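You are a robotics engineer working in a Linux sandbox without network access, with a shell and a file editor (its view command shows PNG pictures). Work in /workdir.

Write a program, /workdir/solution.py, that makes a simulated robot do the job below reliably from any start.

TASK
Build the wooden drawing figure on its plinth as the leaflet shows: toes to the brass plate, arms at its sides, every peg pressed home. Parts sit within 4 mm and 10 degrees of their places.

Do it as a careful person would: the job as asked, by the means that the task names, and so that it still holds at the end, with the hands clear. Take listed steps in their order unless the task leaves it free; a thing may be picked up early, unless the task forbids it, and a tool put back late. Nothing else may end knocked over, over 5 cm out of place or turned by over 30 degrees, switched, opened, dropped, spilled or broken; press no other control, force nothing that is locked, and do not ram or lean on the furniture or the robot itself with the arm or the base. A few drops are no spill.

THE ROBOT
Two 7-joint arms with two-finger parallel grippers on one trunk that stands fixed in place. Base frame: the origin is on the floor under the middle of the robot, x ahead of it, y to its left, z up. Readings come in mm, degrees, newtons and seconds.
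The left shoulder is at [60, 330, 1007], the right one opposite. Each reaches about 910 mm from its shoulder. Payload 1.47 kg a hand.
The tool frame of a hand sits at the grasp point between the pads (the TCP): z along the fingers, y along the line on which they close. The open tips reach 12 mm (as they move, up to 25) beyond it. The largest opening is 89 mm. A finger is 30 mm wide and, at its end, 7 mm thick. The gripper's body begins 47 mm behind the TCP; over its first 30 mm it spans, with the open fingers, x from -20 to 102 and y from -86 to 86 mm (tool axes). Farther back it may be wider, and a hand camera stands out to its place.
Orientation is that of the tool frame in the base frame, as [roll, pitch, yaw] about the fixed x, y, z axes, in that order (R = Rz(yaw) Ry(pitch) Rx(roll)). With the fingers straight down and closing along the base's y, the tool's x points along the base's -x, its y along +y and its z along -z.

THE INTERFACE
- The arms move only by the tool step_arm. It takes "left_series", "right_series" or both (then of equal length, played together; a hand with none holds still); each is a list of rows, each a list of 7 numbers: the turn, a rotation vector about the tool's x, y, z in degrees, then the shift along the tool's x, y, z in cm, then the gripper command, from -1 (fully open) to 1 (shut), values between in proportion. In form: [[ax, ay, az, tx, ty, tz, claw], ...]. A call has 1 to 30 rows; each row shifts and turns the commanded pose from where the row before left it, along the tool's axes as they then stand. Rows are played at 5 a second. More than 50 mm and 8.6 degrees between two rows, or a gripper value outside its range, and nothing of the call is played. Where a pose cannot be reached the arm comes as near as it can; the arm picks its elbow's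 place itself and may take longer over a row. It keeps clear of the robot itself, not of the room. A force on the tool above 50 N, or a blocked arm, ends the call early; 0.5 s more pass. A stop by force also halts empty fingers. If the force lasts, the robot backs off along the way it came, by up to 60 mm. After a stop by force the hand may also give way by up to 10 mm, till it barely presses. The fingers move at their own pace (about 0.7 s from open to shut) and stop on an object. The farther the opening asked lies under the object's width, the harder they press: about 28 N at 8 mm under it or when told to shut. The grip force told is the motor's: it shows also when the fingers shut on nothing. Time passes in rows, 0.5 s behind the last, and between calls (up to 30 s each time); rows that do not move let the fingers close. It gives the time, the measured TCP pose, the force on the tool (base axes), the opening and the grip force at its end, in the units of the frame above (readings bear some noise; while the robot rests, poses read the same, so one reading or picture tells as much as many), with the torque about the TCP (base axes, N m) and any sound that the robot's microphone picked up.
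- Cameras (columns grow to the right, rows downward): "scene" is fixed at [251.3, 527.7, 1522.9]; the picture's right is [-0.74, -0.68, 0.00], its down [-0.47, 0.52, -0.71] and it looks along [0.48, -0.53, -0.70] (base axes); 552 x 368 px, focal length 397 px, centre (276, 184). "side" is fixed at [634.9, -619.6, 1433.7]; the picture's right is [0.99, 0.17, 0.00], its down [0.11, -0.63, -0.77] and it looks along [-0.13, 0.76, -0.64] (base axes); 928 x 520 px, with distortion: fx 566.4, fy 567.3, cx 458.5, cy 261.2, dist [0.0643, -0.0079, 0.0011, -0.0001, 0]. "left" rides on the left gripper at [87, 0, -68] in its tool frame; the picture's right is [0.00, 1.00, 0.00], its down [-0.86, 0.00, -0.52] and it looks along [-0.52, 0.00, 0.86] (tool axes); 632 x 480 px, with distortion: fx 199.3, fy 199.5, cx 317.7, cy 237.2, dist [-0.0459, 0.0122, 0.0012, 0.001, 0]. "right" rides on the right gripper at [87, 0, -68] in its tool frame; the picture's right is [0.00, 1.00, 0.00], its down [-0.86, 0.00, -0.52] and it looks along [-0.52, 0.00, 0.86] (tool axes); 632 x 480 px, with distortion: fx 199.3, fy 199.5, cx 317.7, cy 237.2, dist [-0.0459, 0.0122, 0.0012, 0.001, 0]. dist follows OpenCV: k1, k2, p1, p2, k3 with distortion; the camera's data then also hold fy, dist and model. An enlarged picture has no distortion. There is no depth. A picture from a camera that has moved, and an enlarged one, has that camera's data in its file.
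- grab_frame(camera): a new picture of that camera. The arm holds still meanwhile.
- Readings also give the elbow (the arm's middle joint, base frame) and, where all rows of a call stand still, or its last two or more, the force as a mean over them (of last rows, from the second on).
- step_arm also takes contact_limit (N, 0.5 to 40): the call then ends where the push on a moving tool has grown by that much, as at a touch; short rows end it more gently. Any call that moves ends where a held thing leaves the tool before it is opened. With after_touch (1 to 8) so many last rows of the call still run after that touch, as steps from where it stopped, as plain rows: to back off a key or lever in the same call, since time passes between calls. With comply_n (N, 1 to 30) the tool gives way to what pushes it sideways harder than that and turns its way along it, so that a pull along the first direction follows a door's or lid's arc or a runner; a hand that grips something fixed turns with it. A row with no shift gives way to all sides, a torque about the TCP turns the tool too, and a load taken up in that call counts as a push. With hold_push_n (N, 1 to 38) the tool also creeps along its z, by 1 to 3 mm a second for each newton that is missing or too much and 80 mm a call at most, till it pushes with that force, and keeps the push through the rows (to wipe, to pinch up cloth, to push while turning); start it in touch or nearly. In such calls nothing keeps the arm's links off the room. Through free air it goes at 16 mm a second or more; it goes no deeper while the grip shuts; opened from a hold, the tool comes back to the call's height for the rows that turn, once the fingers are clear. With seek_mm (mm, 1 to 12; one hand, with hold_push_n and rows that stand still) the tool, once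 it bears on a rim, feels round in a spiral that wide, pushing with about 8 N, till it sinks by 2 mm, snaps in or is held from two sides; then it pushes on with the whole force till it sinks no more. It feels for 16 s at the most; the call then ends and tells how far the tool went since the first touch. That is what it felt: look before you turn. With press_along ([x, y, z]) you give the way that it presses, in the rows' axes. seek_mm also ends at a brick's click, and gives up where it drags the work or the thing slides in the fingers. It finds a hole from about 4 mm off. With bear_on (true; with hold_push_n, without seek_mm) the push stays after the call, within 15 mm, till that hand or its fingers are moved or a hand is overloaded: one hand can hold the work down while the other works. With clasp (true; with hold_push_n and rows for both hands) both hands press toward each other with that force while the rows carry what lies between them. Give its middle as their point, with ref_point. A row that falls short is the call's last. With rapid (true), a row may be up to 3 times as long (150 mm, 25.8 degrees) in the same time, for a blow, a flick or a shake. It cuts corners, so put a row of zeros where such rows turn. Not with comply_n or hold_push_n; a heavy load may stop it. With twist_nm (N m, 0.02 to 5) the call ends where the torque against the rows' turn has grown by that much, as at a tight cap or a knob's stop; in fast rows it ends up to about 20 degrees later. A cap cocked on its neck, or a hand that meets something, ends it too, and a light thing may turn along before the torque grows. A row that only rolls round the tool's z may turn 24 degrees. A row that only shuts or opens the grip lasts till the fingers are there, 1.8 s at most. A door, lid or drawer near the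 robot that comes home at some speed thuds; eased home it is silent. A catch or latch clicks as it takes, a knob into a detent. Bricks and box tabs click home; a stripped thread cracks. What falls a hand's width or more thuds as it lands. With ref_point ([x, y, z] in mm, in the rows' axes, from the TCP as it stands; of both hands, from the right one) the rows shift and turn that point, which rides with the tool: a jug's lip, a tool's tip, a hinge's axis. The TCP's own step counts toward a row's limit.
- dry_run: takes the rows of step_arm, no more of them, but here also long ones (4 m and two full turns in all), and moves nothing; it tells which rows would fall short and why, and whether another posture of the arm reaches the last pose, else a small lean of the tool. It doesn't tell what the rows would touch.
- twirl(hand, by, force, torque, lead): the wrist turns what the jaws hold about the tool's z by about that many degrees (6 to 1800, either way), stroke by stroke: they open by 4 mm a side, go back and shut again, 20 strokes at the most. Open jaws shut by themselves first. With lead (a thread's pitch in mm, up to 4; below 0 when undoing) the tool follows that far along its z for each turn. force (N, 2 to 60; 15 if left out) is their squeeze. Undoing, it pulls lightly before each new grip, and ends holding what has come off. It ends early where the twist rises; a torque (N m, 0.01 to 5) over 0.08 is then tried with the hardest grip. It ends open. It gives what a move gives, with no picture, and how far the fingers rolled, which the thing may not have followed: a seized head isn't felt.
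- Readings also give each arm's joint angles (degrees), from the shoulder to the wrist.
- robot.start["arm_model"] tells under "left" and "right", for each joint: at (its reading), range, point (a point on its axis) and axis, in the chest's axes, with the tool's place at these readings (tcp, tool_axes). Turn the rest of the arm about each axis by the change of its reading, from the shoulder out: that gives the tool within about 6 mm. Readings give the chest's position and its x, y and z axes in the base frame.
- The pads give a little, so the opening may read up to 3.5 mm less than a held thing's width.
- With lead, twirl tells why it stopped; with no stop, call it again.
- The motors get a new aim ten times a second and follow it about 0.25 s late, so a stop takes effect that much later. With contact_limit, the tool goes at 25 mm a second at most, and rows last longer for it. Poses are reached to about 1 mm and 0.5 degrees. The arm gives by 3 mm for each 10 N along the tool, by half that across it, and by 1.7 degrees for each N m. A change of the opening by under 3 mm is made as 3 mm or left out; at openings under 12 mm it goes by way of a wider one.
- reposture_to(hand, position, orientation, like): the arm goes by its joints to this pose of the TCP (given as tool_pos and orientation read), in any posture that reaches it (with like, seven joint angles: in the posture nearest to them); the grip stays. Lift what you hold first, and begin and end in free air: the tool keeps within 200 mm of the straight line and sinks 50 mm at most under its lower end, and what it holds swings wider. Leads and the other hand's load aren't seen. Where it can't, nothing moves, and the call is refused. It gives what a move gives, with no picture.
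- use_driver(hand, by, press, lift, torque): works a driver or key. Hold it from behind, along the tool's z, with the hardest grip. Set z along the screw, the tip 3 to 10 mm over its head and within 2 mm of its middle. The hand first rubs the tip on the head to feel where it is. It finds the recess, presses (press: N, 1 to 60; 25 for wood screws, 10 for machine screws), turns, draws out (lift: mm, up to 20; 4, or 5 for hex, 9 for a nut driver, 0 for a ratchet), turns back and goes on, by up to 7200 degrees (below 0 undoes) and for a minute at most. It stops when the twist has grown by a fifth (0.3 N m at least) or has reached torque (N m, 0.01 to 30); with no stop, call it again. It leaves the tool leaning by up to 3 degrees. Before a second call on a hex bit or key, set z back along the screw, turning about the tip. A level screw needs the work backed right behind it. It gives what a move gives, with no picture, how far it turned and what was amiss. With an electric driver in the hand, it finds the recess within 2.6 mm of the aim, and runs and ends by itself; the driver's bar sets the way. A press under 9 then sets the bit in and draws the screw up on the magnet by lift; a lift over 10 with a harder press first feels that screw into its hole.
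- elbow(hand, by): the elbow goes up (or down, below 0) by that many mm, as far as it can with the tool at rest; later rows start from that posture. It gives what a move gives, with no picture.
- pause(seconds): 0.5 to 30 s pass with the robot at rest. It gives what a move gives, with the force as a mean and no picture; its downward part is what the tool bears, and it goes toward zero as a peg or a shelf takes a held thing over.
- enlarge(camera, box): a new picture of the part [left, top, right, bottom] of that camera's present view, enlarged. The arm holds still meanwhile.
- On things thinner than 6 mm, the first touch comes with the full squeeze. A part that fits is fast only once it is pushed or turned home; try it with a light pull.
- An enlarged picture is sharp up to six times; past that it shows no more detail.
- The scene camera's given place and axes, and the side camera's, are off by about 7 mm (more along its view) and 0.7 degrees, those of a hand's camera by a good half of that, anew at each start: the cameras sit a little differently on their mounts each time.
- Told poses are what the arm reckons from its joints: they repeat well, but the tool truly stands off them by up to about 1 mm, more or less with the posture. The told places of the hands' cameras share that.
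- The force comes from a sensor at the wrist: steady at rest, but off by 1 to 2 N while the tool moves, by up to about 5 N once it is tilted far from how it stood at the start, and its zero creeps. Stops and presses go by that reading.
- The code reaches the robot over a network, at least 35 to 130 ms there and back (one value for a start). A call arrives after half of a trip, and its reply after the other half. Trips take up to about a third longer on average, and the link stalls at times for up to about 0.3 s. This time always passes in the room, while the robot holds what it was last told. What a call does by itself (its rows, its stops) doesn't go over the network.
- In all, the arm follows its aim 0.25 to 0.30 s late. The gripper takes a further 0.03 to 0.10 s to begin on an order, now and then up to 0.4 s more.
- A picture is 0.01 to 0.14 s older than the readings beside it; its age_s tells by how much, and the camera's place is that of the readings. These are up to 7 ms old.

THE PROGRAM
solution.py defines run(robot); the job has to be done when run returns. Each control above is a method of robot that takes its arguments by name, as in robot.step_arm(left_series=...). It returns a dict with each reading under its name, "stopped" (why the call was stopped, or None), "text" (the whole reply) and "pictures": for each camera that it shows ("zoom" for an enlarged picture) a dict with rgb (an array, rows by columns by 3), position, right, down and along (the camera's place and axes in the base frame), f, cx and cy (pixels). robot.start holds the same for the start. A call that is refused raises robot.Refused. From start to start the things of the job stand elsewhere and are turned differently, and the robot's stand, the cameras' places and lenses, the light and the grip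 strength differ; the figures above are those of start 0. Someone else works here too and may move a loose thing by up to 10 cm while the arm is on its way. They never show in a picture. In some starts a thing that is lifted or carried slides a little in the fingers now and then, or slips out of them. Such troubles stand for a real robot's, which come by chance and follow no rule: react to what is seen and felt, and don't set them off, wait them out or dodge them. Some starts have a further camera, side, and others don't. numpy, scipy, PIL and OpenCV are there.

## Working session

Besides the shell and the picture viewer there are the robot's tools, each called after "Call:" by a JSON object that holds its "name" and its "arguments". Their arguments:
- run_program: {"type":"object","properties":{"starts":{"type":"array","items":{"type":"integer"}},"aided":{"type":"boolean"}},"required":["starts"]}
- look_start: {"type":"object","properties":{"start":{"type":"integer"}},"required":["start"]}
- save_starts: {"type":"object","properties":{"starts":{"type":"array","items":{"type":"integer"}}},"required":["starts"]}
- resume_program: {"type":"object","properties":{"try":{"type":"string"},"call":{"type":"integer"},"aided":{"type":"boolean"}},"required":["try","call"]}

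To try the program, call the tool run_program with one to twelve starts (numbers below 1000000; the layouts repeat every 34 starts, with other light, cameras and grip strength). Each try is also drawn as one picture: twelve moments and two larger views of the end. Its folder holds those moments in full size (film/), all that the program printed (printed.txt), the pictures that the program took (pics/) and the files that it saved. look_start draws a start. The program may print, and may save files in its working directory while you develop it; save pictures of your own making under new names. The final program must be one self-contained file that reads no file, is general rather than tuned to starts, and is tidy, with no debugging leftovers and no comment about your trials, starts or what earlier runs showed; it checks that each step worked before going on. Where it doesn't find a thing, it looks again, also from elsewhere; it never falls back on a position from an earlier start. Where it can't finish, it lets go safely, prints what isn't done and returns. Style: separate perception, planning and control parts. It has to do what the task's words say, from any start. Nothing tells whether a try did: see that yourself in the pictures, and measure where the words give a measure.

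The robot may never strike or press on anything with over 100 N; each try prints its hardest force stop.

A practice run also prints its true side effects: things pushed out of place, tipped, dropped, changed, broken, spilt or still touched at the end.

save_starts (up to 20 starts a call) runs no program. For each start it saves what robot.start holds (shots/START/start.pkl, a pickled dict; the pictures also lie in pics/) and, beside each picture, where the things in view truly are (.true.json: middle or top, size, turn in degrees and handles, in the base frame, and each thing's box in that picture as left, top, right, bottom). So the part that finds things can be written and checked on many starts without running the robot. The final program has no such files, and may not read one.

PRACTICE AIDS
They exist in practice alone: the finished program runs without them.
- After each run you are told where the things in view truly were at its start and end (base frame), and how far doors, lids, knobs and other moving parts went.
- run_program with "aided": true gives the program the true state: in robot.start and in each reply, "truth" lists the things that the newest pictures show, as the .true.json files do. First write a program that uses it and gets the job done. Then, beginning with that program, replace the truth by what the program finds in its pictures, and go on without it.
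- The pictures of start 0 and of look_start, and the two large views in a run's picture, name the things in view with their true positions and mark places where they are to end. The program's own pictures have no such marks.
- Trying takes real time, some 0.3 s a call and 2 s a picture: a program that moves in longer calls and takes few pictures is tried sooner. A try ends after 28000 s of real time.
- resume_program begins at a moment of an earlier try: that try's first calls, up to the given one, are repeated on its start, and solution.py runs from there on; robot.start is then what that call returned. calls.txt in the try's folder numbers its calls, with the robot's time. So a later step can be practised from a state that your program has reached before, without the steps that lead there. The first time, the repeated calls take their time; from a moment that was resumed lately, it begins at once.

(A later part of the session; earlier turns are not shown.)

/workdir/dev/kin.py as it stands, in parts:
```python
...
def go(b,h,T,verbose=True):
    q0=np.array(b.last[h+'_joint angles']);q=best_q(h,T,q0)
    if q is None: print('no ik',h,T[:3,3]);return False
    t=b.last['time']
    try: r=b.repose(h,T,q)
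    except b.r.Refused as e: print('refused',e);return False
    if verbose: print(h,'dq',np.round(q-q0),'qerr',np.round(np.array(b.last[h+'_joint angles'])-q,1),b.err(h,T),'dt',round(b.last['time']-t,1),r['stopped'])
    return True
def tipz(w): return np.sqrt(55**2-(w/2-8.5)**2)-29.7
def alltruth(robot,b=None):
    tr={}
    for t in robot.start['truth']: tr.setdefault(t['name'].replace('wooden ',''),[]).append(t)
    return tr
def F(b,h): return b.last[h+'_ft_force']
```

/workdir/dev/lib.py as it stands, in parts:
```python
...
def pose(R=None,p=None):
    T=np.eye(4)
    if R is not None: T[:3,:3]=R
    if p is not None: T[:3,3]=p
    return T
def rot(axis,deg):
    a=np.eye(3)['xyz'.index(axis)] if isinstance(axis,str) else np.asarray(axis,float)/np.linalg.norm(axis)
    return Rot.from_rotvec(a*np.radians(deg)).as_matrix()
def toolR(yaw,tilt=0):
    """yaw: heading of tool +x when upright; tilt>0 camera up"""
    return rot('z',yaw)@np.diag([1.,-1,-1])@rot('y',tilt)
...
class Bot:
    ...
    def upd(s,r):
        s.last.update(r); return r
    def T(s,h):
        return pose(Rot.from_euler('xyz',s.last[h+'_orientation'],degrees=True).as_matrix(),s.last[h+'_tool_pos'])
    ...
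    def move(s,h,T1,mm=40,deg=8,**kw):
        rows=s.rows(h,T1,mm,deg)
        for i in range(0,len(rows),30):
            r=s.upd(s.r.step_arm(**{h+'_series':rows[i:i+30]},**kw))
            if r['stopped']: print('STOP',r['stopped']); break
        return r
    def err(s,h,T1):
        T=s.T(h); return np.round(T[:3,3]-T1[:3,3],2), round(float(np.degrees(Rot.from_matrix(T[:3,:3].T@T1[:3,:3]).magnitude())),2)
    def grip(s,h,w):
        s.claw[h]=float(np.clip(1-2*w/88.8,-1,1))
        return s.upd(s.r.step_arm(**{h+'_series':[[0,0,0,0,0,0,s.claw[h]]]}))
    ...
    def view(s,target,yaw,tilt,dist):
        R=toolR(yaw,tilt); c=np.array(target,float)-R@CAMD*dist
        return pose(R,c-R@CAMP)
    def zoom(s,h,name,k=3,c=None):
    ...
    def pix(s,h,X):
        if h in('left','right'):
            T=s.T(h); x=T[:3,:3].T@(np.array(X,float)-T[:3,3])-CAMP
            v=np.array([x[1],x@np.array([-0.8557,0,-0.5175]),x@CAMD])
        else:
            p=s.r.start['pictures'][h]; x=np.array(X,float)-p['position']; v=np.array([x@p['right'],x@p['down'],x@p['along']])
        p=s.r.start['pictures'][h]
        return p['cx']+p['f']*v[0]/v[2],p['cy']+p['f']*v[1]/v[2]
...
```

View /workdir/pics/a.png

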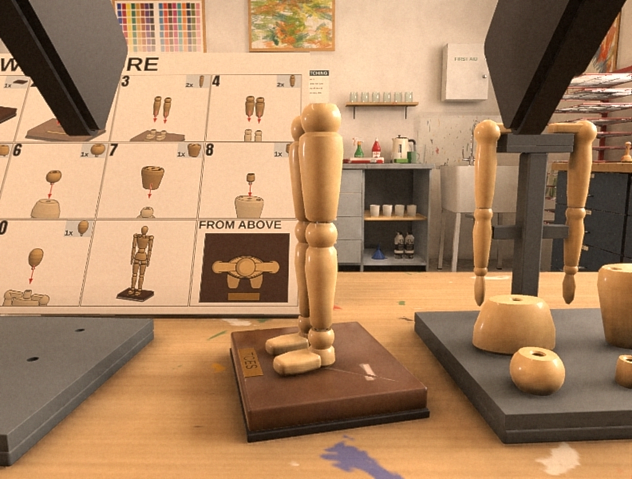

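```bash
cd /workdir; cat >> dev/kin.py <<'E'
def extra(r):
    return [l.split('; the comm')[0] for l in r['text'].split('\n') if not any(l.startswith(k) for k in('time','left_','right_','chest','left joints','right joints'))]
def near(y,c=180):
    return (y-c+90)%180-90+c
def tell(b,cam,name,at=None):
    r=b.r.grab_frame(camera=cam)
    L=[t for t in r['truth'] if name in t['name']]
    if at is not None and L: L=[min(L,key=lambda t:np.linalg.norm(np.array(t['centre'])-at))]
    return [(t['centre'],t['yaw'],t['tilt']) for t in L]
E
cat dev/base.py dev/kin.py > dev/lib.py
cat > dev/e5.py <<'E'
def run(robot):
    b=Bot(robot)
    tr=alltruth(robot)
    pl=tr['figure plinth'][0]; Rp=rot('z',pl['yaw']); P0=np.array(pl['centre'])+[0,0,9]
    go(b,'right',pose(toolR(180),[380,-400,1080]),False)
    h='left'
    nm,wd,H='foot',17,22
    for k,side,dep,off in((0,1,19,0),(1,-1,18,-8)):
        t=tr[nm][k]; c=np.array(t['centre']); yaw=t['yaw']
        say=lambda s:print('  ',s,tell(b,h,nm,b.T(h)[:3,3]),b.last[h+'_opening'],np.round(F(b,h),1))
        c=c+rot('z',yaw)@[0,11,0]
        y0=near(yaw+90)
        base=np.array([c[0],c[1],757.])
        up=np.array([0,off,H-dep+tipz(wd)])
        G=pose(toolR(y0),base+rot('z',yaw)@up);A=G.copy();A[2,3]=990
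        go(b,h,A,False);b.grip(h,wd+16);b.move(h,G,mm=20);say('down');b.grip(h,0);say('shut')
        U=G.copy();U[2,3]+=12;b.move(h,U,mm=3);say('lifted')
        b.move(h,A,mm=25);say('up');b.zoom(h,f'own{k}',4,b.pix(h,b.T(h)[:3,3]-[0,0,22]))
        y1=y0+(pl['yaw']-yaw)
        D=pose(toolR(y1),P0+Rp@[16*side,0,0]+Rp@up)
        A=D.copy();A[2,3]=max(990,D[2,3]+40)
        go(b,h,A,False);say('over')
        U=D.copy();U[2,3]+=11;b.move(h,U,mm=20);b.move(h,U);say('near')
        r=b.upd(robot.step_arm(left_series=[[0,0,0,0,0,.1,1]]*14,contact_limit=3));print('   touch',b.err(h,D),extra(r));say('touch')
        if k==0:
            r=b.upd(robot.step_arm(left_series=[[0,0,0,0,0,0,1]]*5,hold_push_n=8));print('   push',b.err(h,D),extra(r));say('push')
        else:
            r=b.upd(robot.step_arm(left_series=[[0,0,0,0,0,0,1]]*5,hold_push_n=8,seek_mm=3));print('   seek',b.err(h,D),extra(r));say('seek')
        b.grip(h,wd+10);say('open');U[2,3]+=20;b.move(h,U,mm=20);say('away')
        b.grip(h,0)
        D=pose(toolR(y1),P0+Rp@[16*side,0,H+tipz(0)])
        U=D.copy();U[2,3]+=6;b.move(h,U);b.move(h,U)
        r=b.upd(robot.step_arm(left_series=[[0,0,0,0,0,.1,1]]*14,contact_limit=3));print('   touch',b.err(h,D),extra(r));say('touch top')
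        for f in (10,14,16,18,20,24,30):
            r=b.upd(robot.step_arm(left_series=[[0,0,0,0,0,0,1]]*8,hold_push_n=f));print('   press',f,b.err(h,D),F(b,h),extra(r))
        say('pressed')
        b.move(h,A,mm=20);say('end')
E
cat dev/lib.py dev/e5.py > solution.py
```

```text
(no output)
```

Call:
{"name": "run_program", "arguments": {"starts": [14], "aided": true}}

```text
start 14: the program ran to its end; ended at 112 s after 79 calls; force stops 0; side effects: none; picture: runs/008_start14/film.png
truly, at the start (base frame, mm): figure plinth middle [609.0, -38.0, 749.0], turned -165.0 degrees; wooden pelvis middle [625.0, -173.0, 770.0], turned -86.0 degrees; wooden arm middle [691.0, -178.0, 840.0], turned 94.0 degrees; wooden arm middle [696.0, -237.0, 840.0], turned -86.0 degrees; wooden foot middle [551.0, 227.0, 764.0], turned -94.0 degrees; wooden shin middle [610.0, 223.0, 785.0], turned -94.0 degrees; wooden thigh middle [665.0, 220.0, 786.0], turned -94.0 degrees; wooden foot middle [546.0, 147.0, 764.0], turned -94.0 degrees; wooden shin middle [660.0, 140.0, 785.0], turned -94.0 degrees; wooden thigh middle [605.0, 143.0, 786.0], turned -94.0 degrees; waist ball middle [566.0, -162.0, 763.0], turned -86.0 degrees; wooden chest piece middle [631.0, -257.0, 784.0], turned -86.0 degrees; wooden neck middle [570.0, -217.0, 760.0], turned -86.0 degrees; wooden head middle [574.0, -272.0, 771.0], turned -86.0 degrees; leg board middle [607.0, 183.0, 748.0], turned -94.0 degrees; figure leaflet middle [832.0, 180.0, 873.0], turned -90.0 degrees
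truly, at the end (base frame, mm): figure plinth middle [604.0, -40.0, 749.0], turned -165.0 degrees; wooden pelvis middle [625.0, -173.0, 770.0], turned -86.0 degrees; wooden arm middle [691.0, -178.0, 840.0], turned 94.0 degrees; wooden arm middle [696.0, -237.0, 840.0], turned -86.0 degrees; wooden foot middle [586.0, -33.0, 765.0], turned -166.0 degrees; wooden shin middle [610.0, 223.0, 785.0], turned -93.0 degrees; wooden thigh middle [665.0, 220.0, 786.0], turned -93.0 degrees; wooden foot middle [617.0, -25.0, 766.0], turned -164.0 degrees; wooden shin middle [660.0, 140.0, 785.0], turned -93.0 degrees; wooden thigh middle [605.0, 143.0, 786.0], turned -93.0 degrees; waist ball middle [566.0, -162.0, 763.0], turned -86.0 degrees; wooden chest piece middle [631.0, -257.0, 784.0], turned -86.0 degrees; wooden neck middle [570.0, -217.0, 760.0], turned -86.0 degrees; wooden head middle [574.0, -272.0, 771.0], turned -86.0 degrees; trunk board middle [628.0, -212.0, 821.0], turned -86.0 degrees; leg board middle [608.0, 183.0, 748.0], turned -93.0 degrees
31.0, 766.0], -166.0, 1)] 0.0 [0.6 0.  0.6]
   press 10 (array([ 1.95, -0.96,  0.36]), 0.79) [-1.7, 0.8, 10.0] []
   press 14 (array([ 1.65, -1.46, -0.44]), 0.79) [-3.3, 2.6, 14.4] ['heard: snap']
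   press 16 (array([ 2.15, -1.46, -0.54]), 0.85) [-3.8, 3.0, 15.8] []
   press 18 (array([ 2.45, -1.26, -0.54]), 1.0) [-3.9, 2.5, 17.8] []
   press 20 (array([ 2.75, -1.36, -0.54]), 1.08) [-3.9, 4.0, 19.4] []
   press 24 (array([ 3.35, -1.66, -0.84]), 1.08) [-6.5, 5.5, 23.7] []
   press 30 (array([ 3.75, -1.76, -0.84]), 1.22) [-8.0, 6.7, 30.1] []
   pressed [([591.0, -32.0, 765.0], -166.0, 1)] 0.0 [-8.   6.7 30.1]
   end [([591.0, -32.0, 765.0], -166.0, 0)] 0.0 [ 0.7  0.1 -0.5]
   down [([546.0, 147.0, 764.0], -94.0, 0)] 32.8 [ 0.3 -0.1  0. ]
   shut [([547.0, 147.0, 764.0], -94.0, 1)] 18.5 [ 0.2  0.4 -0.1]
   lifted [([547.0, 146.0, 776.0], -95.0, 1)] 18.5 [ 0.7 -0.2 -0.2]
   up [([547.0, 147.0, 968.0], -94.0, 1)] 18.5 [ 0.4 -0.2 -0.2]
   over [([622.0, -24.0, 968.0], -165.0, 1)] 18.5 [ 0.4 -0.3 -0.3]
   near [([622.0, -25.0, 777.0], -165.0, 1)] 18.5 [ 0.6 -0.2 -0.7]
   touch (array([ 0.52, -0.37,  7.1 ]), 0.14) ['stopped in row 6 (left hand): the force on the tool changed by as much as was asked']
   touch [([622.0, -25.0, 772.0], -165.0, 1)] 18.5 [-0.3  0.2  0. ]
   seek (array([-5.08, -1.07, -1.7 ]), 1.01) ['the left tool went since the first touch: [-5.6, -2.0, -6.1]', 'stopped in row 5 (left hand): it sank and bears again, or is held from two sides']
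   seek [([617.0, -24.0, 766.0], -164.0, 3)] 18.5 [-4.   0.6  2.1]
   open [([616.0, -24.0, 766.0], -166.0, 3)] 26.8 [2.4 1.3 0.3]
   away [([616.0, -25.0, 766.0], -166.0, 3)] 27.3 [ 0.3 -0.5 -0.2]
   touch (array([ 0.65, -1.04,  0.66]), 0.37) ['stopped in row 11 (left hand): the force on the tool changed by as much as was asked']
   touch top [([616.0, -24.0, 766.0], -165.0, 0)] 0.0 [ 0.5 -0.3  0.7]
   press 10 (array([ 2.45, -1.14,  0.26]), 0.78) [0.1, 0.9, 10.7] []
   press 14 (array([ 2.95, -1.24, -0.24]), 0.91) [-0.5, 0.8, 14.0] []
   press 16 (array([ 2.95, -1.24, -0.44]), 0.91) [-1.5, 1.3, 15.9] []
   press 18 (array([ 3.35, -1.54, -0.54]), 0.91) [-3.0, 2.3, 18.8] []
   press 20 (array([ 3.45, -1.74, -0.54]), 0.99) [-3.8, 3.7, 21.4] []
   press 24 (array([ 3.65, -1.94, -0.44]), 1.12) [-4.4, 4.1, 24.9] []
   press 30 (array([ 4.05, -2.14, -0.44]), 1.1) [-7.4, 5.0, 29.5] []
   pressed [([618.0, -25.0, 766.0], -166.0, 7)] 0.0 [-7.4  5.  29.5]
   end [([617.0, -25.0, 766.0], -164.0, 0)] 0.0 [ 0.1 -0.1 -0.2]
```

```bash
cd /workdir; head -22 $(ls -d runs/*/ | tail -1)printed.txt | sed 's/array//'
```

```text
   down [([551.0, 227.0, 764.0], -94.0, 0)] 33.2 [ 0.4 -0.1 -0.1]
   shut [([551.0, 227.0, 764.0], -93.0, 0)] 18.0 [ 0.3  0.1 -0.2]
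   lifted [([552.0, 227.0, 776.0], -93.0, 0)] 18.0 [ 0.7 -0.4 -0.3]
   up [([550.0, 226.0, 968.0], -93.0, 0)] 18.0 [ 0.5 -0.2 -0.6]
   over [([591.0, -32.0, 969.0], -164.0, 0)] 18.0 [ 0.2  0.1 -0.4]
   near [([591.0, -31.0, 776.0], -165.0, 0)] 18.0 [ 0.1 -0.1 -0.3]
   touch (([0.15, 0.44, 7.1 ]), 0.4) ['stopped in row 6 (left hand): the force on the tool changed by as much as was asked']
   touch [([591.0, -31.0, 772.0], -165.0, 0)] 18.0 [ 0.6 -0.4  0. ]
   push (([0.15, 0.34, 0.5 ]), 0.41) []
   push [([591.0, -31.0, 766.0], -165.0, 2)] 18.0 [-3.4  2.3  7.7]
   open [([591.0, -31.0, 766.0], -166.0, 3)] 26.8 [ 0.7  0.1 -0.1]
   away [([591.0, -31.0, 766.0], -166.0, 3)] 26.8 [ 0.4 -0.2 -0.2]
   touch (([ 0.65, -0.66,  0.96]), 0.46) ['stopped in row 10 (left hand): the force on the tool changed by as much as was asked']
   touch top [([591.0, -31.0, 766.0], -166.0, 1)] 0.0 [0.6 0.  0.6]
   press 10 (([ 1.95, -0.96,  0.36]), 0.79) [-1.7, 0.8, 10.0] []
   press 14 (([ 1.65, -1.46, -0.44]), 0.79) [-3.3, 2.6, 14.4] ['heard: snap']
   press 16 (([ 2.15, -1.46, -0.54]), 0.85) [-3.8, 3.0, 15.8] []
   press 18 (([ 2.45, -1.26, -0.54]), 1.0) [-3.9, 2.5, 17.8] []
   press 20 (([ 2.75, -1.36, -0.54]), 1.08) [-3.9, 4.0, 19.4] []
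   press 24 (([ 3.35, -1.66, -0.84]), 1.08) [-6.5, 5.5, 23.7] []
   press 30 (([ 3.75, -1.76, -0.84]), 1.22) [-8.0, 6.7, 30.1] []
   pressed [([591.0, -32.0, 765.0], -166.0, 1)] 0.0 [-8.   6.7 30.1]
```

```bash
cd /workdir; cat >> dev/kin.py <<'E'
def nudge(b,h,d,rv=(0,0,0),n=1,still=1,**kw):
    R=b.T(h)[:3,:3]
    row=[float(v) for v in(*(R.T@np.array(rv,float)/n),*(R.T@np.array(d,float)/10/n),b.claw[h])]
    return b.upd(b.r.step_arm(**{h+'_series':[row]*n+[[0,0,0,0,0,0,b.claw[h]]]*still},**kw))
def settle(b,h,T1,n=3):
    nudge(b,h,[0,0,0],still=1)
    for i in range(n):
        T=b.T(h);d=T1[:3,3]-T[:3,3];rv=np.degrees(Rot.from_matrix(T1[:3,:3]@T[:3,:3].T).as_rotvec())
        if np.linalg.norm(d)<.3 and np.linalg.norm(rv)<.25: break
        nudge(b,h,d,rv)
LOG=[]
def press(b,h,D,f0,fmax=20,verbose=True,step=1.5):
    snap=False
    for i in range(40):
        T=b.T(h);f=np.array(F(b,h))-f0
        d=(D[:3,3]-T[:3,3])*.6+f*.25;d[2]=-step
        rv=np.degrees(Rot.from_matrix(D[:3,:3]@T[:3,:3].T).as_rotvec())*.7
        r=nudge(b,h,d,rv,still=1);f=np.array(F(b,h))-f0
        LOG.append((h,d,rv,b.T(h),f,b.last[h+'_joint angles'],b.last[h+'_moment'],i))
        e=extra(r)
        if verbose or e or f[2]>fmax: print('    ',i,*b.err(h,D),np.round(f,1),e)
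        if any('snap' in x for x in e): snap=True;break
        if f[2]>fmax or b.T(h)[2,3]<D[2,3]-4: break
    nudge(b,h,[0,0,max(0,f[2])/1.6],still=0)
    return snap
E
cat dev/base.py dev/kin.py > dev/lib.py
cat > dev/e6.py <<'E'
def run(robot):
    b=Bot(robot)
    tr=alltruth(robot)
    pl=tr['figure plinth'][0]; Rp=rot('z',pl['yaw']); P0=np.array(pl['centre'])+[0,0,9]
    home=lambda h:go(b,h,pose(toolR(180),[380,400 if h=='left' else -400,1100]),False)
    def do(h,nm,k,gy,tilt,up,wd,dest,dyaw,opn=14,verbose=False,base=757,off=(0,0,0),fmax=20):
        t=tr[nm][k]; c=np.array(t['centre']); yaw=t['yaw']
        c=c+rot('z',yaw)@off
        part=pose(rot('z',yaw),[c[0],c[1],base])
        R=toolR(gy,tilt)
        G=pose(R,part[:3,3]+rot('z',yaw)@up-R[:,2]*tipz(wd))
        A=G.copy();A[2,3]=1000
        go(b,h,A,False);b.grip(h,wd+opn);b.move(h,G,mm=20);settle(b,h,G,1);b.grip(h,0)
        G=b.T(h);hold=np.linalg.inv(part)@G
        U=G.copy();U[2,3]+=12;b.move(h,U,mm=4);A[2,3]=max(1000,G[2,3]+100);b.move(h,A,mm=25)
        D=pose(rot('z',dyaw),P0+Rp@dest)@hold
        A2=D.copy();A2[2,3]=max(1000,D[2,3]+30)
        if A2[2,3]>1000:
            B=pose(A2[:3,:3],[A2[0,3]-130,A2[1,3]-100,A2[2,3]]);go(b,h,B,False)
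        go(b,h,A2,False)
        U=D.copy();U[2,3]+=10;b.move(h,U,mm=20);settle(b,h,U)
        print(nm,k,'open',b.last[h+'_opening'],b.err(h,U),tell(b,h,nm,D[:3,3]))
        f0=np.array(F(b,h))
        s=press(b,h,D,f0,fmax,verbose)
        b.grip(h,wd+10);A2[2,3]+=15;b.move(h,A2,mm=20)
        print('   ->',s,tell(b,h,nm,D[:3,3]),np.round(P0+Rp@dest,1))
        if A2[2,3]>1020: go(b,h,B,False)
    home('right')
    for k,sd in enumerate((1,-1)): do('left','foot',k,176,0,[0,-5,4],18,[16*sd,0,0],pl['yaw'],off=(0,11,0),verbose=k==0)
    for k,sd in enumerate((1,-1)): do('left','shin',k,176,0,[0,0,31],19,[16*sd,0,22],-75,verbose=k==0)
    for k,sd in enumerate((1,-1)): do('left','thigh',k,176,0,[0,0,33],25,[16*sd,0,86],-75)
    home('left')
    do('right','pelvis',0,184,-15,[0,0,4],55,[0,0,152],pl['yaw'],10,True,fmax=30)
    do('right','waist ball',0,184,-15,[0,0,4],28,[0,0,186],-86)
    do('right','chest piece',0,184,-15,[0,0,35],55,[0,0,206],pl['yaw'],10,True,fmax=18)
    home('right')
    go(b,'left',b.view(P0+[0,0,200],130,-59,260),False)
    d=b.zoom('left','fig',2.5)
    for t in d['truth']: print(t['name'],t['centre'],t['yaw'],t['tilt'])
    pickle.dump(LOG,open('log.pkl','wb'))
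E
cat dev/lib.py dev/e6.py > solution.py
```

```text
(no output)
```

Call:
{"name": "run_program", "arguments": {"starts": [14], "aided": true}}

```text
start 14: the program ran to its end; ended at 390 s after 313 calls; force stops 0; side effects: fig hips on the floor; fig waist on the floor; fig chest on the floor; picture: runs/009_start14/film.png
truly, at the start (base frame, mm): figure plinth middle [609.0, -38.0, 749.0], turned -165.0 degrees; wooden pelvis middle [625.0, -173.0, 770.0], turned -86.0 degrees; wooden arm middle [691.0, -178.0, 840.0], turned 94.0 degrees; wooden arm middle [696.0, -237.0, 840.0], turned -86.0 degrees; wooden foot middle [551.0, 227.0, 764.0], turned -94.0 degrees; wooden shin middle [610.0, 223.0, 785.0], turned -94.0 degrees; wooden thigh middle [665.0, 220.0, 786.0], turned -94.0 degrees; wooden foot middle [546.0, 147.0, 764.0], turned -94.0 degrees; wooden shin middle [660.0, 140.0, 785.0], turned -94.0 degrees; wooden thigh middle [605.0, 143.0, 786.0], turned -94.0 degrees; waist ball middle [566.0, -162.0, 763.0], turned -86.0 degrees; wooden chest piece middle [631.0, -257.0, 784.0], turned -86.0 degrees; wooden neck middle [570.0, -217.0, 760.0], turned -86.0 degrees; wooden head middle [574.0, -272.0, 771.0], turned -86.0 degrees; leg board middle [607.0, 183.0, 748.0], turned -94.0 degrees; figure leaflet middle [832.0, 180.0, 873.0], turned -90.0 degrees
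truly, at the end (base frame, mm): figure plinth middle [608.0, -37.0, 749.0], turned -165.0 degrees; wooden pelvis middle [-343.0, -825.0, 21.0], turned -4.0 degrees; wooden arm middle [691.0, -178.0, 840.0], turned 95.0 degrees; wooden arm middle [695.0, -237.0, 840.0], turned -87.0 degrees; wooden foot middle [589.0, -31.0, 766.0], turned -162.0 degrees; wooden shin middle [544.0, 85.0, 749.0], turned 54.0 degrees; wooden thigh middle [616.0, -105.0, 752.0], turned 89.0 degrees; wooden foot middle [622.0, -22.0, 765.0], turned -172.0 degrees; wooden shin middle [624.0, -33.0, 808.0], turned -75.0 degrees; wooden thigh middle [624.0, -33.0, 873.0], turned -75.0 degrees; waist ball middle [-258.0, -276.0, 12.0], turned 8.0 degrees; wooden chest piece middle [484.0, -555.0, 14.0], turned 43.0 degrees; wooden neck middle [569.0, -216.0, 760.0], turned -86.0 degrees; wooden head middle [573.0, -271.0, 771.0], turned -86.0 degrees; leg board middle [607.0, 183.0, 748.0], turned -94.0 degrees; figure leaflet middle [832.0, 180.0, 873.0], turned -90.0 degrees
25  0.43  6.6 ] 0.32 [-0.6  0.5  2.3] []
     3 [-0.25  0.03  3.9 ] 0.2 [-0.6  0.9 -0.6] []
     4 [-0.65  0.03  3.  ] 0.2 [-0.4  0.7  0.5] []
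     5 [0.15 0.23 2.1 ] 0.2 [-1.3  0.6  0.3] []
     6 [0.05 0.63 0.7 ] 0.36 [-1.   0.5  1.3] []
     7 [-0.55 -0.37  0.8 ] 0.4 [-0.6  0.6  3.5] []
     8 [0.25 0.63 0.8 ] 0.2 [-1.2  0.   4.9] []
     9 [-0.05  0.33  0.7 ] 0.14 [-1.3  0.3  7. ] []
     10 [-0.15  0.23  0.7 ] 0.22 [-1.3  0.4  8.3] []
     11 [0.05 0.43 0.6 ] 0.4 [-1.7  0.2 10.9] []
     12 [0.15 0.83 0.7 ] 0.16 [-1.5  0.  11.8] []
     13 [-0.25  0.33  0.6 ] 0.4 [-1.2  0.  14.5] []
     14 [-0.35  0.33  0.3 ] 0.33 [-1.4  0.2 15.5] []
     15 [-0.85  0.33  0.1 ] 0.33 [-1.2  0.1 16.1] []
     16 [-0.15  0.13 -0.2 ] 0.28 [-1.9  0.2 18.5] []
     17 [ 0.05  0.63 -0.6 ] 0.31 [-2.  -0.1 19.4] []
     18 [-1.05  0.33 -1.3 ] 0.31 [-1.7  0.2 20.6] []
     19 [-1.35  0.03 -5.6 ] 0.16 [-1.9  0.  18.1] []
   -> False [([605.0, -39.0, 922.0], -166.0, 9)] [609. -38. 910.]
waist ball 0 open 27.5 (array([-0.2,  0.2,  0.7]), 0.32) [([609.0, -39.0, 960.0], -86.0, 0)]
   -> False [([132.0, -188.0, 57.0], 151.0, 54)] [609. -38. 944.]
chest piece 0 open 54.3 (array([ 0.  ,  0.06, -0.3 ]), 0.41) [([609.0, -37.0, 1000.0], -165.0, 1)]
     0 [ 0.4  -0.24  8.8 ] 0.22 [ 0.1  0.3 -0.2] []
     1 [-0.1   0.16  6.3 ] 0.22 [ 0.   0.5 -0.1] []
     2 [ 0.2  -0.14  5.  ] 0.22 [0.1 0.5 0. ] []
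     3 [0.3  0.56 4.2 ] 0.63 [ 0.2  0.3 -0.1] []
     4 [ 0.4  -0.04  2.2 ] 0.19 [ 0.3  0.3 -0.3] []
     5 [0.1  0.16 1.4 ] 0.19 [ 0.3  0.3 -0.1] []
     6 [ 0.    0.16 -1.1 ] 0.5 [ 0.   0.3 -0.2] []
     7 [ 0.3  -0.04 -2.1 ] 0.19 [-0.1  0.3 -0.3] []
     8 [ 0.4   0.06 -3.8 ] 0.19 [0.  0.4 0. ] []
     9 [-0.5   0.96 -4.7 ] 0.19 [ 0.   0.3 -0.2] []
   -> False [([491.0, -549.0, 17.0], 44.0, 80)] [609. -38. 964.]
figure plinth [608.0, -37.0, 749.0] -165.0 0
wooden pelvis [-343.0, -825.0, 21.0] -4.0 180
wooden arm [691.0, -178.0, 840.0] 95.0 1
wooden arm [695.0, -237.0, 840.0] -87.0 1
wooden foot [589.0, -31.0, 766.0] -162.0 3
wooden shin [544.0, 85.0, 749.0] 54.0 85
wooden thigh [616.0, -105.0, 752.0] 89.0 85
wooden foot [622.0, -22.0, 765.0] -172.0 0
wooden shin [624.0, -33.0, 808.0] -75.0 0
wooden thigh [624.0, -33.0, 873.0] -75.0 0
waist ball [-258.0, -276.0, 12.0] 8.0 69
wooden chest piece [484.0, -555.0, 14.0] 43.0 82
wooden neck [569.0, -216.0, 760.0] -86.0 0
wooden head [573.0, -271.0, 771.0] -86.0 0
leg board [607.0, 183.0, 748.0] -94.0 0
figure leaflet [832.0, 180.0, 873.0] -90.0 0
```

```bash
cd /workdir; D=$(ls -d runs/*/ | tail -1); head -75 ${D}printed.txt | sed 's/array//'; python3 -c "
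import pickle
from PIL import Image
Image.fromarray(pickle.load(open('${D}fig.pkl','rb'))['rgb'][::-1,::-1]).save('pics/a.png')"
```

```text
foot 0 open 18.5 (([-0.38,  0.63, -0.3 ]), 0.46) [([591.0, -32.0, 775.0], -165.0, 0)]
     0 [ 0.02 -0.77  8.5 ] 0.14 [ 0.  -0.6 -0.1] []
     1 [-0.28  0.23  6.7 ] 0.14 [-0.4 -0.2 -0.7] []
     2 [-0.08 -0.17  6.7 ] 0.25 [-2.5  1.2  2. ] []
     3 [-0.18  0.03  6.2 ] 0.14 [-2.9  1.7  4. ] []
     4 [-0.98  1.43  3.6 ] 0.41 [0.  1.2 2.3] []
     5 [-0.68  1.93  2.1 ] 0.41 [-1.9  3.7  4. ] []
     6 [-0.58  1.93  2.1 ] 0.33 [-2.1  4.8  5.7] []
     7 [-0.48  1.93  2.2 ] 0.1 [-3.   5.5  7.6] []
     8 [-0.48  1.93  2.2 ] 0.14 [-4.4  6.5 10.6] []
     9 [-0.58  1.93  2.1 ] 0.1 [-3.6  5.8 11.2] []
     10 [-0.68  1.73  2.  ] 0.33 [-2.7  5.  13.1] []
     11 [-0.58  1.73  2.  ] 0.42 [-3.5  5.7 14.6] []
     12 [-0.38  1.33  1.5 ] 0.45 [-2.   4.2 14.7] []
     13 [-0.48  0.83  0.5 ] 0.32 [-1.   3.6 15.4] []
     14 [ 0.02  0.53 -0.1 ] 0.28 [-1.1  3.4 15.5] []
     15 [ 0.02  0.33 -0.2 ] 0.1 [-1.6  2.4 17.7] []
     16 [-0.08  0.43 -0.2 ] 0.22 [-0.3  1.6 18.6] []
     17 [-0.08  0.33 -0.3 ] 0.3 [-1.8  2.4 21.2] []
   -> False [([590.0, -31.0, 766.0], -164.0, 3)] [593.5 -42.1 758. ]
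foot 1 open 18.5 (([ 0.33, -0.23, -0.7 ]), 0.32) [([621.0, -23.0, 774.0], -164.0, 5)]
     18 [ 0.23 -1.13 -1.1 ] 0.37 [-1.1 -0.8 20.3] []
   -> False [([620.0, -22.0, 766.0], -165.0, 3)] [624.5 -33.9 758. ]
shin 0 open 0.0 (([ 0.49, -0.57,  0.3 ]), 0.44) [([544.0, 85.0, 749.0], 54.0, 85)]
     0 [-0.11  0.03  8.4 ] 0.37 [-0.1  0.1 -0.2] []
     1 [-0.11 -0.07  7.5 ] 0.3 [ 0.1 -0.3  0.3] []
     2 [-0.01  0.03  5.3 ] 0.3 [-0.2  0.2  0.1] []
     3 [-0.21 -0.07  4.5 ] 0.42 [-0.2  0.1  0.5] []
     4 [ 0.09 -0.07  2.5 ] 0.54 [-0.1  0.1  0.3] []
     5 [0.59 0.43 1.5 ] 0.37 [-0.1 -0.2  0.3] []
     6 [-0.11 -0.37  0.1 ] 0.37 [ 0.2 -0.4  0.1] []
     7 [-0.11 -0.37 -1.4 ] 0.28 [ 0.  -0.2  0.3] []
     8 [-0.01 -0.37 -3.5 ] 0.51 [0.2 0.  0.1] []
     9 [ 0.59  0.53 -4.5 ] 0.41 [0. 0. 0.] []
   -> False [([544.0, 85.0, 749.0], 54.0, 85)] [593.5 -42.1 780. ]
shin 1 open 19.1 (([ 0.74,  0.29, -0.  ]), 0.49) [([625.0, -34.0, 818.0], -74.0, 0)]
     13 [-0.26  0.59 -0.2 ] 0.33 [-2.6  2.3 14.6] ['heard: snap, snap']
   -> True [([623.0, -33.0, 808.0], -75.0, 0)] [624.5 -33.9 780. ]
thigh 0 open 25.3 (([-0.62,  0.61,  0.1 ]), 0.28) [([593.0, -42.0, 883.0], -75.0, 1)]
   -> False [([616.0, -105.0, 752.0], 87.0, 85)] [593.5 -42.1 844. ]
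thigh 1 open 25.3 (([-0.35, -0.04,  0.1 ]), 0.36) [([623.0, -34.0, 883.0], -75.0, 1)]
     15 [ 0.15  0.36 -0.3 ] 0.25 [-1.1  1.2 15.8] ['heard: snap']
   -> True [([623.0, -33.0, 873.0], -75.0, 0)] [624.5 -33.9 844. ]
pelvis 0 open 54.8 (([0.05, 0.13, 0.5 ]), 0.4) [([609.0, -38.0, 933.0], -166.0, 0)]
     0 [0.05 0.23 9.3 ] 0.32 [0.3 0.1 0. ] []
     1 [0.05 0.03 7.4 ] 0.31 [0.  0.3 0.3] []
     2 [-0.25  0.43  6.6 ] 0.32 [-0.6  0.5  2.3] []
     3 [-0.25  0.03  3.9 ] 0.2 [-0.6  0.9 -0.6] []
     4 [-0.65  0.03  3.  ] 0.2 [-0.4  0.7  0.5] []
     5 [0.15 0.23 2.1 ] 0.2 [-1.3  0.6  0.3] []
     6 [0.05 0.63 0.7 ] 0.36 [-1.   0.5  1.3] []
     7 [-0.55 -0.37  0.8 ] 0.4 [-0.6  0.6  3.5] []
     8 [0.25 0.63 0.8 ] 0.2 [-1.2  0.   4.9] []
     9 [-0.05  0.33  0.7 ] 0.14 [-1.3  0.3  7. ] []
     10 [-0.15  0.23  0.7 ] 0.22 [-1.3  0.4  8.3] []
     11 [0.05 0.43 0.6 ] 0.4 [-1.7  0.2 10.9] []
     12 [0.15 0.83 0.7 ] 0.16 [-1.5  0.  11.8] []
     13 [-0.25  0.33  0.6 ] 0.4 [-1.2  0.  14.5] []
     14 [-0.35  0.33  0.3 ] 0.33 [-1.4  0.2 15.5] []
     15 [-0.85  0.33  0.1 ] 0.33 [-1.2  0.1 16.1] []
     16 [-0.15  0.13 -0.2 ] 0.28 [-1.9  0.2 18.5] []
     17 [ 0.05  0.63 -0.6 ] 0.31 [-2.  -0.1 19.4] []
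     18 [-1.05  0.33 -1.3 ] 0.31 [-1.7  0.2 20.6] []
     19 [-1.35  0.03 -5.6 ] 0.16 [-1.9  0.  18.1] []
   -> False [([605.0, -39.0, 922.0], -166.0, 9)] [609. -38. 910.]
waist ball 0 open 27.5 (([-0.2,  0.2,  0.7]), 0.32) [([609.0, -39.0, 960.0], -86.0, 0)]
   -> False [([132.0, -188.0, 57.0], 151.0, 54)] [609. -38. 944.]
chest piece 0 open 54.3 (([ 0.  ,  0.06, -0.3 ]), 0.41) [([609.0, -37.0, 1000.0], -165.0, 1)]
     0 [ 0.4  -0.24  8.8 ] 0.22 [ 0.1  0.3 -0.2] []
     1 [-0.1   0.16  6.3 ] 0.22 [ 0.   0.5 -0.1] []
     2 [ 0.2  -0.14  5.  ] 0.22 [0.1 0.5 0. ] []
     3 [0.3  0.56 4.2 ] 0.63 [ 0.2  0.3 -0.1] []
     4 [ 0.4  -0.04  2.2 ] 0.19 [ 0.3  0.3 -0.3] []
     5 [0.1  0.16 1.4 ] 0.19 [ 0.3  0.3 -0.1] []
     6 [ 0.    0.16 -1.1 ] 0.5 [ 0.   0.3 -0.2] []
```

View /workdir/pics/a.png

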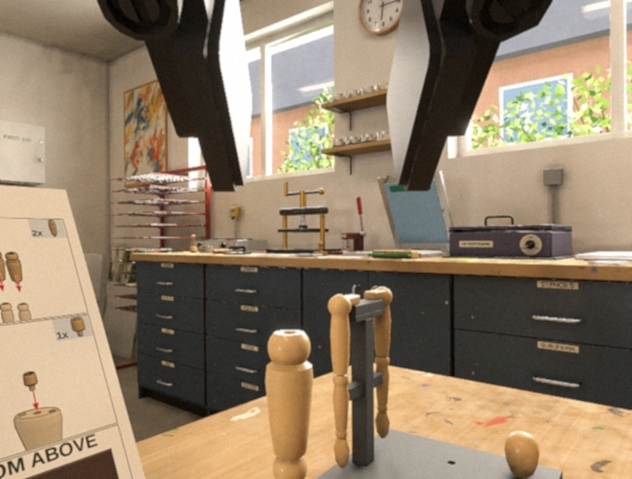

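```bash
cd /workdir; cat > dev/e6.py <<'E'
def run(robot):
    b=Bot(robot)
    tr=alltruth(robot)
    pl=tr['figure plinth'][0]; Rp=rot('z',pl['yaw']); P0=np.array(pl['centre'])+[0,0,9]
    home=lambda h:go(b,h,pose(toolR(180),[380,400 if h=='left' else -400,1100]),False)
    def toppress(h,X,gy,fmax,verbose,nm):
        b.grip(h,0)
        D=pose(toolR(gy),X+[0,0,tipz(0)]);U=D.copy();U[2,3]+=5;b.move(h,U);settle(b,h,U,2)
        s=press(b,h,D,np.array(F(b,h)),fmax,verbose,2)
        U[2,3]+=15;b.move(h,U);print('   top ->',s,tell(b,h,nm,X))
    def do(h,nm,k,gy,tilt,up,wd,dest,dyaw,opn=14,verbose=False,base=757,off=(0,0,0),fmax=17,top=None):
        t=tr[nm][k]; c=np.array(t['centre']); yaw=t['yaw']
        c=c+rot('z',yaw)@off
        part=pose(rot('z',yaw),[c[0],c[1],base])
        R=toolR(gy,tilt)
        G=pose(R,part[:3,3]+rot('z',yaw)@up-R[:,2]*tipz(wd))
        A=G.copy();A[2,3]=1000
        go(b,h,A,False);b.grip(h,wd+opn);b.move(h,G,mm=20);settle(b,h,G,1);b.grip(h,0)
        G=b.T(h);hold=np.linalg.inv(part)@G
        U=G.copy();U[2,3]+=12;b.move(h,U,mm=4);A[2,3]=max(1000,G[2,3]+100);b.move(h,A,mm=25)
        D=pose(rot('z',dyaw),P0+Rp@dest)@hold
        A2=D.copy();A2[2,3]=max(1000,D[2,3]+30)
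        if A2[2,3]>1000:
            B=pose(A2[:3,:3],[A2[0,3]-130,A2[1,3]-100,A2[2,3]]);go(b,h,B,False)
        go(b,h,A2,False)
        U=D.copy();U[2,3]+=10;b.move(h,U,mm=20);settle(b,h,U)
        print(nm,k,'open',b.last[h+'_opening'],b.err(h,U),tell(b,h,nm,D[:3,3]))
        if b.last[h+'_opening']<5: raise StopIteration
        f0=np.array(F(b,h))
        s=press(b,h,D,f0,fmax,verbose)
        b.grip(h,wd+8);A2[2,3]+=15;b.move(h,A2,mm=20)
        print('   ->',s,tell(b,h,nm,D[:3,3]),np.round(P0+Rp@dest,1))
        if top and not s: toppress(h,P0+Rp@dest+[0,0,top],near(dyaw),36,True,nm)
        if A2[2,3]>1020: go(b,h,B,False)
    home('right')
    try:
        for k,sd in enumerate((1,-1)): do('left','foot',k,176,0,[0,7,3],17,[16*sd,0,0],pl['yaw'],off=(0,11,0),top=22)
        for k,sd in enumerate((1,-1)): do('left','shin',k,176,0,[0,0,31],19,[16*sd,0,22],-75,top=64)
        for k,sd in enumerate((1,-1)): do('left','thigh',k,176,0,[0,0,33],25,[16*sd,0,86],-75,top=66)
        home('left')
        do('right','pelvis',0,184,-15,[0,0,4],55,[0,0,152],pl['yaw'],10,fmax=6,top=34)
        do('right','waist ball',0,184,-15,[0,0,4],28,[0,0,186],-86,top=20)
        do('right','chest piece',0,184,-15,[0,0,35],55,[0,0,206],pl['yaw'],10,True,fmax=18)
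    except StopIteration: print('LOST')
    home('right')
    go(b,'left',b.view(P0+[0,0,150],130,-59,260),False)
    d=b.zoom('left','fig',1.7)
    pickle.dump(LOG,open('log.pkl','wb'))
E
cat dev/lib.py dev/e6.py > solution.py
```

```text
(no output)
```

Call:
{"name": "run_program", "arguments": {"starts": [48], "aided": true}}

```text
start 48: the program crashed; ended at 146 s after 104 calls; force stops 0; side effects: none; picture: runs/010_start48/film.png
truly, at the start (base frame, mm): figure plinth middle [609.0, -38.0, 749.0], turned -165.0 degrees; wooden pelvis middle [625.0, -173.0, 770.0], turned -86.0 degrees; wooden arm middle [691.0, -178.0, 840.0], turned 94.0 degrees; wooden arm middle [696.0, -237.0, 840.0], turned -86.0 degrees; wooden foot middle [551.0, 227.0, 764.0], turned -94.0 degrees; wooden shin middle [610.0, 223.0, 785.0], turned -94.0 degrees; wooden thigh middle [665.0, 220.0, 786.0], turned -94.0 degrees; wooden foot middle [546.0, 147.0, 764.0], turned -94.0 degrees; wooden shin middle [660.0, 140.0, 785.0], turned -94.0 degrees; wooden thigh middle [605.0, 143.0, 786.0], turned -94.0 degrees; waist ball middle [566.0, -162.0, 763.0], turned -86.0 degrees; wooden chest piece middle [631.0, -257.0, 784.0], turned -86.0 degrees; wooden neck middle [570.0, -217.0, 760.0], turned -86.0 degrees; wooden head middle [574.0, -272.0, 771.0], turned -86.0 degrees; leg board middle [607.0, 183.0, 748.0], turned -94.0 degrees; figure leaflet middle [832.0, 180.0, 873.0], turned -90.0 degrees
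truly, at the end (base frame, mm): figure plinth middle [606.0, -37.0, 749.0], turned -166.0 degrees; wooden pelvis middle [625.0, -173.0, 770.0], turned -86.0 degrees; wooden arm middle [691.0, -178.0, 840.0], turned 94.0 degrees; wooden arm middle [696.0, -237.0, 840.0], turned -86.0 degrees; wooden foot middle [588.0, -30.0, 765.0], turned -165.0 degrees; wooden shin middle [590.0, -40.0, 809.0], turned -75.0 degrees; wooden thigh middle [665.0, 220.0, 786.0], turned -94.0 degrees; wooden foot middle [619.0, -22.0, 765.0], turned -165.0 degrees; wooden shin middle [659.0, 140.0, 785.0], turned -94.0 degrees; wooden thigh middle [605.0, 144.0, 786.0], turned -94.0 degrees; waist ball middle [566.0, -162.0, 763.0], turned -86.0 degrees; wooden chest piece middle [631.0, -257.0, 784.0], turned -86.0 degrees; wooden neck middle [570.0, -217.0, 760.0], turned -86.0 degrees; wooden head middle [574.0, -272.0, 771.0], turned -86.0 degrees; trunk board middle [628.0, -212.0, 821.0], turned -86.0 degrees; leg board middle [607.0, 183.0, 748.0], turned -94.0 degrees
foot 0 open 16.8 (array([ 0.05, -0.11,  0.3 ]), 0.36) [([592.0, -32.0, 776.0], -165.0, 0)]
     14 [-0.65 -0.01 -1.1 ] 0.24 [-3.4  1.3 16.3] ['heard: snap']
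   -> True [([590.0, -31.0, 765.0], -165.0, 0)] [593.5 -42.1 758. ]
foot 1 open 16.8 (array([-0.07, -0.01, -0.  ]), 0.32) [([621.0, -23.0, 775.0], -163.0, 2)]
     15 [ 0.03 -0.61 -0.9 ] 0.49 [ 0.4 -0.8 14.2] ['heard: snap']
   -> True [([619.0, -22.0, 765.0], -165.0, 0)] [624.5 -33.9 758. ]
shin 0 open 19.1 (array([-0.1 ,  0.28, -0.3 ]), 0.1) [([594.0, -42.0, 818.0], -75.0, 0)]
     10 [ 0.6  -0.02  7.8 ] 0.22 [-0.6  0.9 17.2] []
   -> False [([590.0, -40.0, 809.0], -75.0, 0)] [593.5 -42.1 780. ]
Traceback (most recent call last):
  File "solution.py", line 198, in run
    for k,sd in enumerate((1,-1)): do('left','shin',k,176,0,[0,0,31],19,[16*sd,0,22],-75,top=64)
                                   ~~^^^^^^^^^^^^^^^^^^^^^^^^^^^^^^^^^^^^^^^^^^^^^^^^^^^^^^^^^^^
  File "solution.py", line 193, in do
    if top and not s: toppress(h,P0+Rp@dest+[0,0,top],near(dyaw),36,True,nm)
                      ~~~~~~~~^^^^^^^^^^^^^^^^^^^^^^^^^^^^^^^^^^^^^^^^^^^^^^
  File "solution.py", line 168, in toppress
    D=pose(toolR(gy),X+[0,0,tipz(0)]);U=D.copy();U[2,3]+=5;b.move(h,U);settle(b,h,U,2)
                                                                       ~~~~~~^^^^^^^^^
  File "solution.py", line 145, in settle
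    nudge(b,h,d,rv)
    ~~~~~^^^^^^^^^^
  File "solution.py", line 139, in nudge
    return b.upd(b.r.step_arm(**{h+'_series':[row]*n+[[0,0,0,0,0,0,b.claw[h]]]*still},**kw))
                 ~~~~~~~~~~~~^^^^^^^^^^^^^^^^^^^^^^^^^^^^^^^^^^^^^^^^^^^^^^^^^^^^^^^^^^^^^^
Refused: row 1 steps farther than a row can; nothing moved
```

```bash
cd /workdir; D=$(ls -d runs/*/ | tail -1); head -60 ${D}printed.txt | sed 's/array//'; python3 -c "
import pickle
from PIL import Image
Image.fromarray(pickle.load(open('${D}fig.pkl','rb'))['rgb'][::-1,::-1]).save('pics/a.png')"
```

```text
foot 0 open 16.8 (([ 0.05, -0.11,  0.3 ]), 0.36) [([592.0, -32.0, 776.0], -165.0, 0)]
     14 [-0.65 -0.01 -1.1 ] 0.24 [-3.4  1.3 16.3] ['heard: snap']
   -> True [([590.0, -31.0, 765.0], -165.0, 0)] [593.5 -42.1 758. ]
foot 1 open 16.8 (([-0.07, -0.01, -0.  ]), 0.32) [([621.0, -23.0, 775.0], -163.0, 2)]
     15 [ 0.03 -0.61 -0.9 ] 0.49 [ 0.4 -0.8 14.2] ['heard: snap']
   -> True [([619.0, -22.0, 765.0], -165.0, 0)] [624.5 -33.9 758. ]
shin 0 open 19.1 (([-0.1 ,  0.28, -0.3 ]), 0.1) [([594.0, -42.0, 818.0], -75.0, 0)]
     10 [ 0.6  -0.02  7.8 ] 0.22 [-0.6  0.9 17.2] []
   -> False [([590.0, -40.0, 809.0], -75.0, 0)] [593.5 -42.1 780. ]
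Traceback (most recent call last):
  File "solution.py", line 198, in run
    for k,sd in enumerate((1,-1)): do('left','shin',k,176,0,[0,0,31],19,[16*sd,0,22],-75,top=64)
                                   ~~^^^^^^^^^^^^^^^^^^^^^^^^^^^^^^^^^^^^^^^^^^^^^^^^^^^^^^^^^^^
  File "solution.py", line 193, in do
    if top and not s: toppress(h,P0+Rp@dest+[0,0,top],near(dyaw),36,True,nm)
                      ~~~~~~~~^^^^^^^^^^^^^^^^^^^^^^^^^^^^^^^^^^^^^^^^^^^^^^
  File "solution.py", line 168, in toppress
    D=pose(toolR(gy),X+[0,0,tipz(0)]);U=D.copy();U[2,3]+=5;b.move(h,U);settle(b,h,U,2)
                                                                       ~~~~~~^^^^^^^^^
  File "solution.py", line 145, in settle
    nudge(b,h,d,rv)
    ~~~~~^^^^^^^^^^
  File "solution.py", line 139, in nudge
    return b.upd(b.r.step_arm(**{h+'_series':[row]*n+[[0,0,0,0,0,0,b.claw[h]]]*still},**kw))
                 ~~~~~~~~~~~~^^^^^^^^^^^^^^^^^^^^^^^^^^^^^^^^^^^^^^^^^^^^^^^^^^^^^^^^^^^^^^
Refused: row 1 steps farther than a row can; nothing movedTraceback (most recent call last):
  File "<string>", line 4, in <module>
    Image.fromarray(pickle.load(open('runs/010_start48/fig.pkl','rb'))['rgb'][::-1,::-1]).save('pics/a.png')
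                                ~~~~^^^^^^^^^^^^^^^^^^^^^^^^^^^^^^^^^
FileNotFoundError: [Errno 2] No such file or directory: 'runs/010_start48/fig.pkl'
```

View /workdir/pics/a.png

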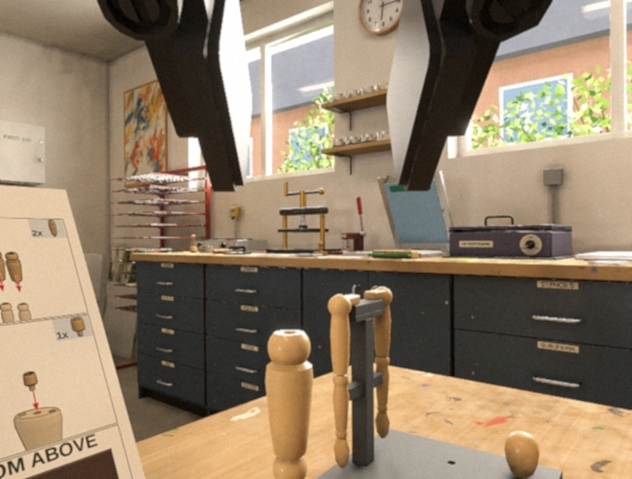

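```bash
cd /workdir; cat > dev/e7.py <<'E'
def run(robot):
    b=Bot(robot)
    L=[]
    def step(h,C,d,rv=(0,0,0),still=1,tag=''):
        R=C[:3,:3]
        row=[float(v) for v in(*(R.T@np.array(rv,float)),*(R.T@np.array(d,float)/10),b.claw[h])]
        r=b.upd(b.r.step_arm(**{h+'_series':[row]+[[0,0,0,0,0,0,b.claw[h]]]*still}))
        C=pose(Rot.from_rotvec(np.radians(rv)).as_matrix()@R,C[:3,3]+d)
        L.append(dict(h=h,C=C,T=b.T(h),F=np.array(F(b,h)),M=np.array(b.last[h+'_moment']),q=np.array(b.last[h+'_joint angles']),tag=tag,t=b.last['time']))
        return C
    for n,(h,p,yaw,tilt) in enumerate((('right',[600,-420,740],180,0),('right',[700,-420,740],90,0),('right',[560,-420,740],0,45),('left',[560,380,740],0,55),('left',[620,400,740],180,-15),('right',[609,-38,758],180,0),('right',[609,-38,758],20,60))):
        b.grip(h,0)
        R=toolR(yaw,tilt)
        low=max((R@[x,0,z])[2]*-1 for x,z in((15,21),(-15,21),(11,24.7),(-11,24.7)))
        C=pose(R,np.array(p)+[0,0,low+6])
        A=C.copy();A[2,3]=950;go(b,h,A,False)
        rows=b.rows(h,C,25,T0=A);b.upd(robot.step_arm(**{h+'_series':rows}))
        for i in range(3): C=step(h,C,np.zeros(3),tag=f'{n}rest')
        if n in(0,2):
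            for d in [[.3,0,0]]*6+[[-.3,0,0]]*6+[[0,.3,0]]*6+[[0,-.3,0]]*6+[[0,0,.3]]*6+[[0,0,-.3]]*6: C=step(h,C,np.array(d),tag=f'{n}free')
        f0=F(b,h)[2];k=0
        while F(b,h)[2]-f0<22 and k<20: C=step(h,C,np.array([0,0,-2.]),tag=f'{n}load');k+=1
        for i in range(2): C=step(h,C,np.zeros(3),still=8,tag=f'{n}hold')
        for d in([2,0,0],[-2,0,0],[0,2,0],[0,-2,0]): C=step(h,C,np.array(d,float),tag=f'{n}side')
        for i in range(k): C=step(h,C,np.array([0,0,2.]),tag=f'{n}unload')
        b.move(h,A)
        go(b,h,pose(toolR(180),[380,400 if h=='left' else -400,1100]),False)
    pickle.dump(L,open('log.pkl','wb'))
E
cat dev/lib.py dev/e7.py > solution.py
```

```text
(no output)
```

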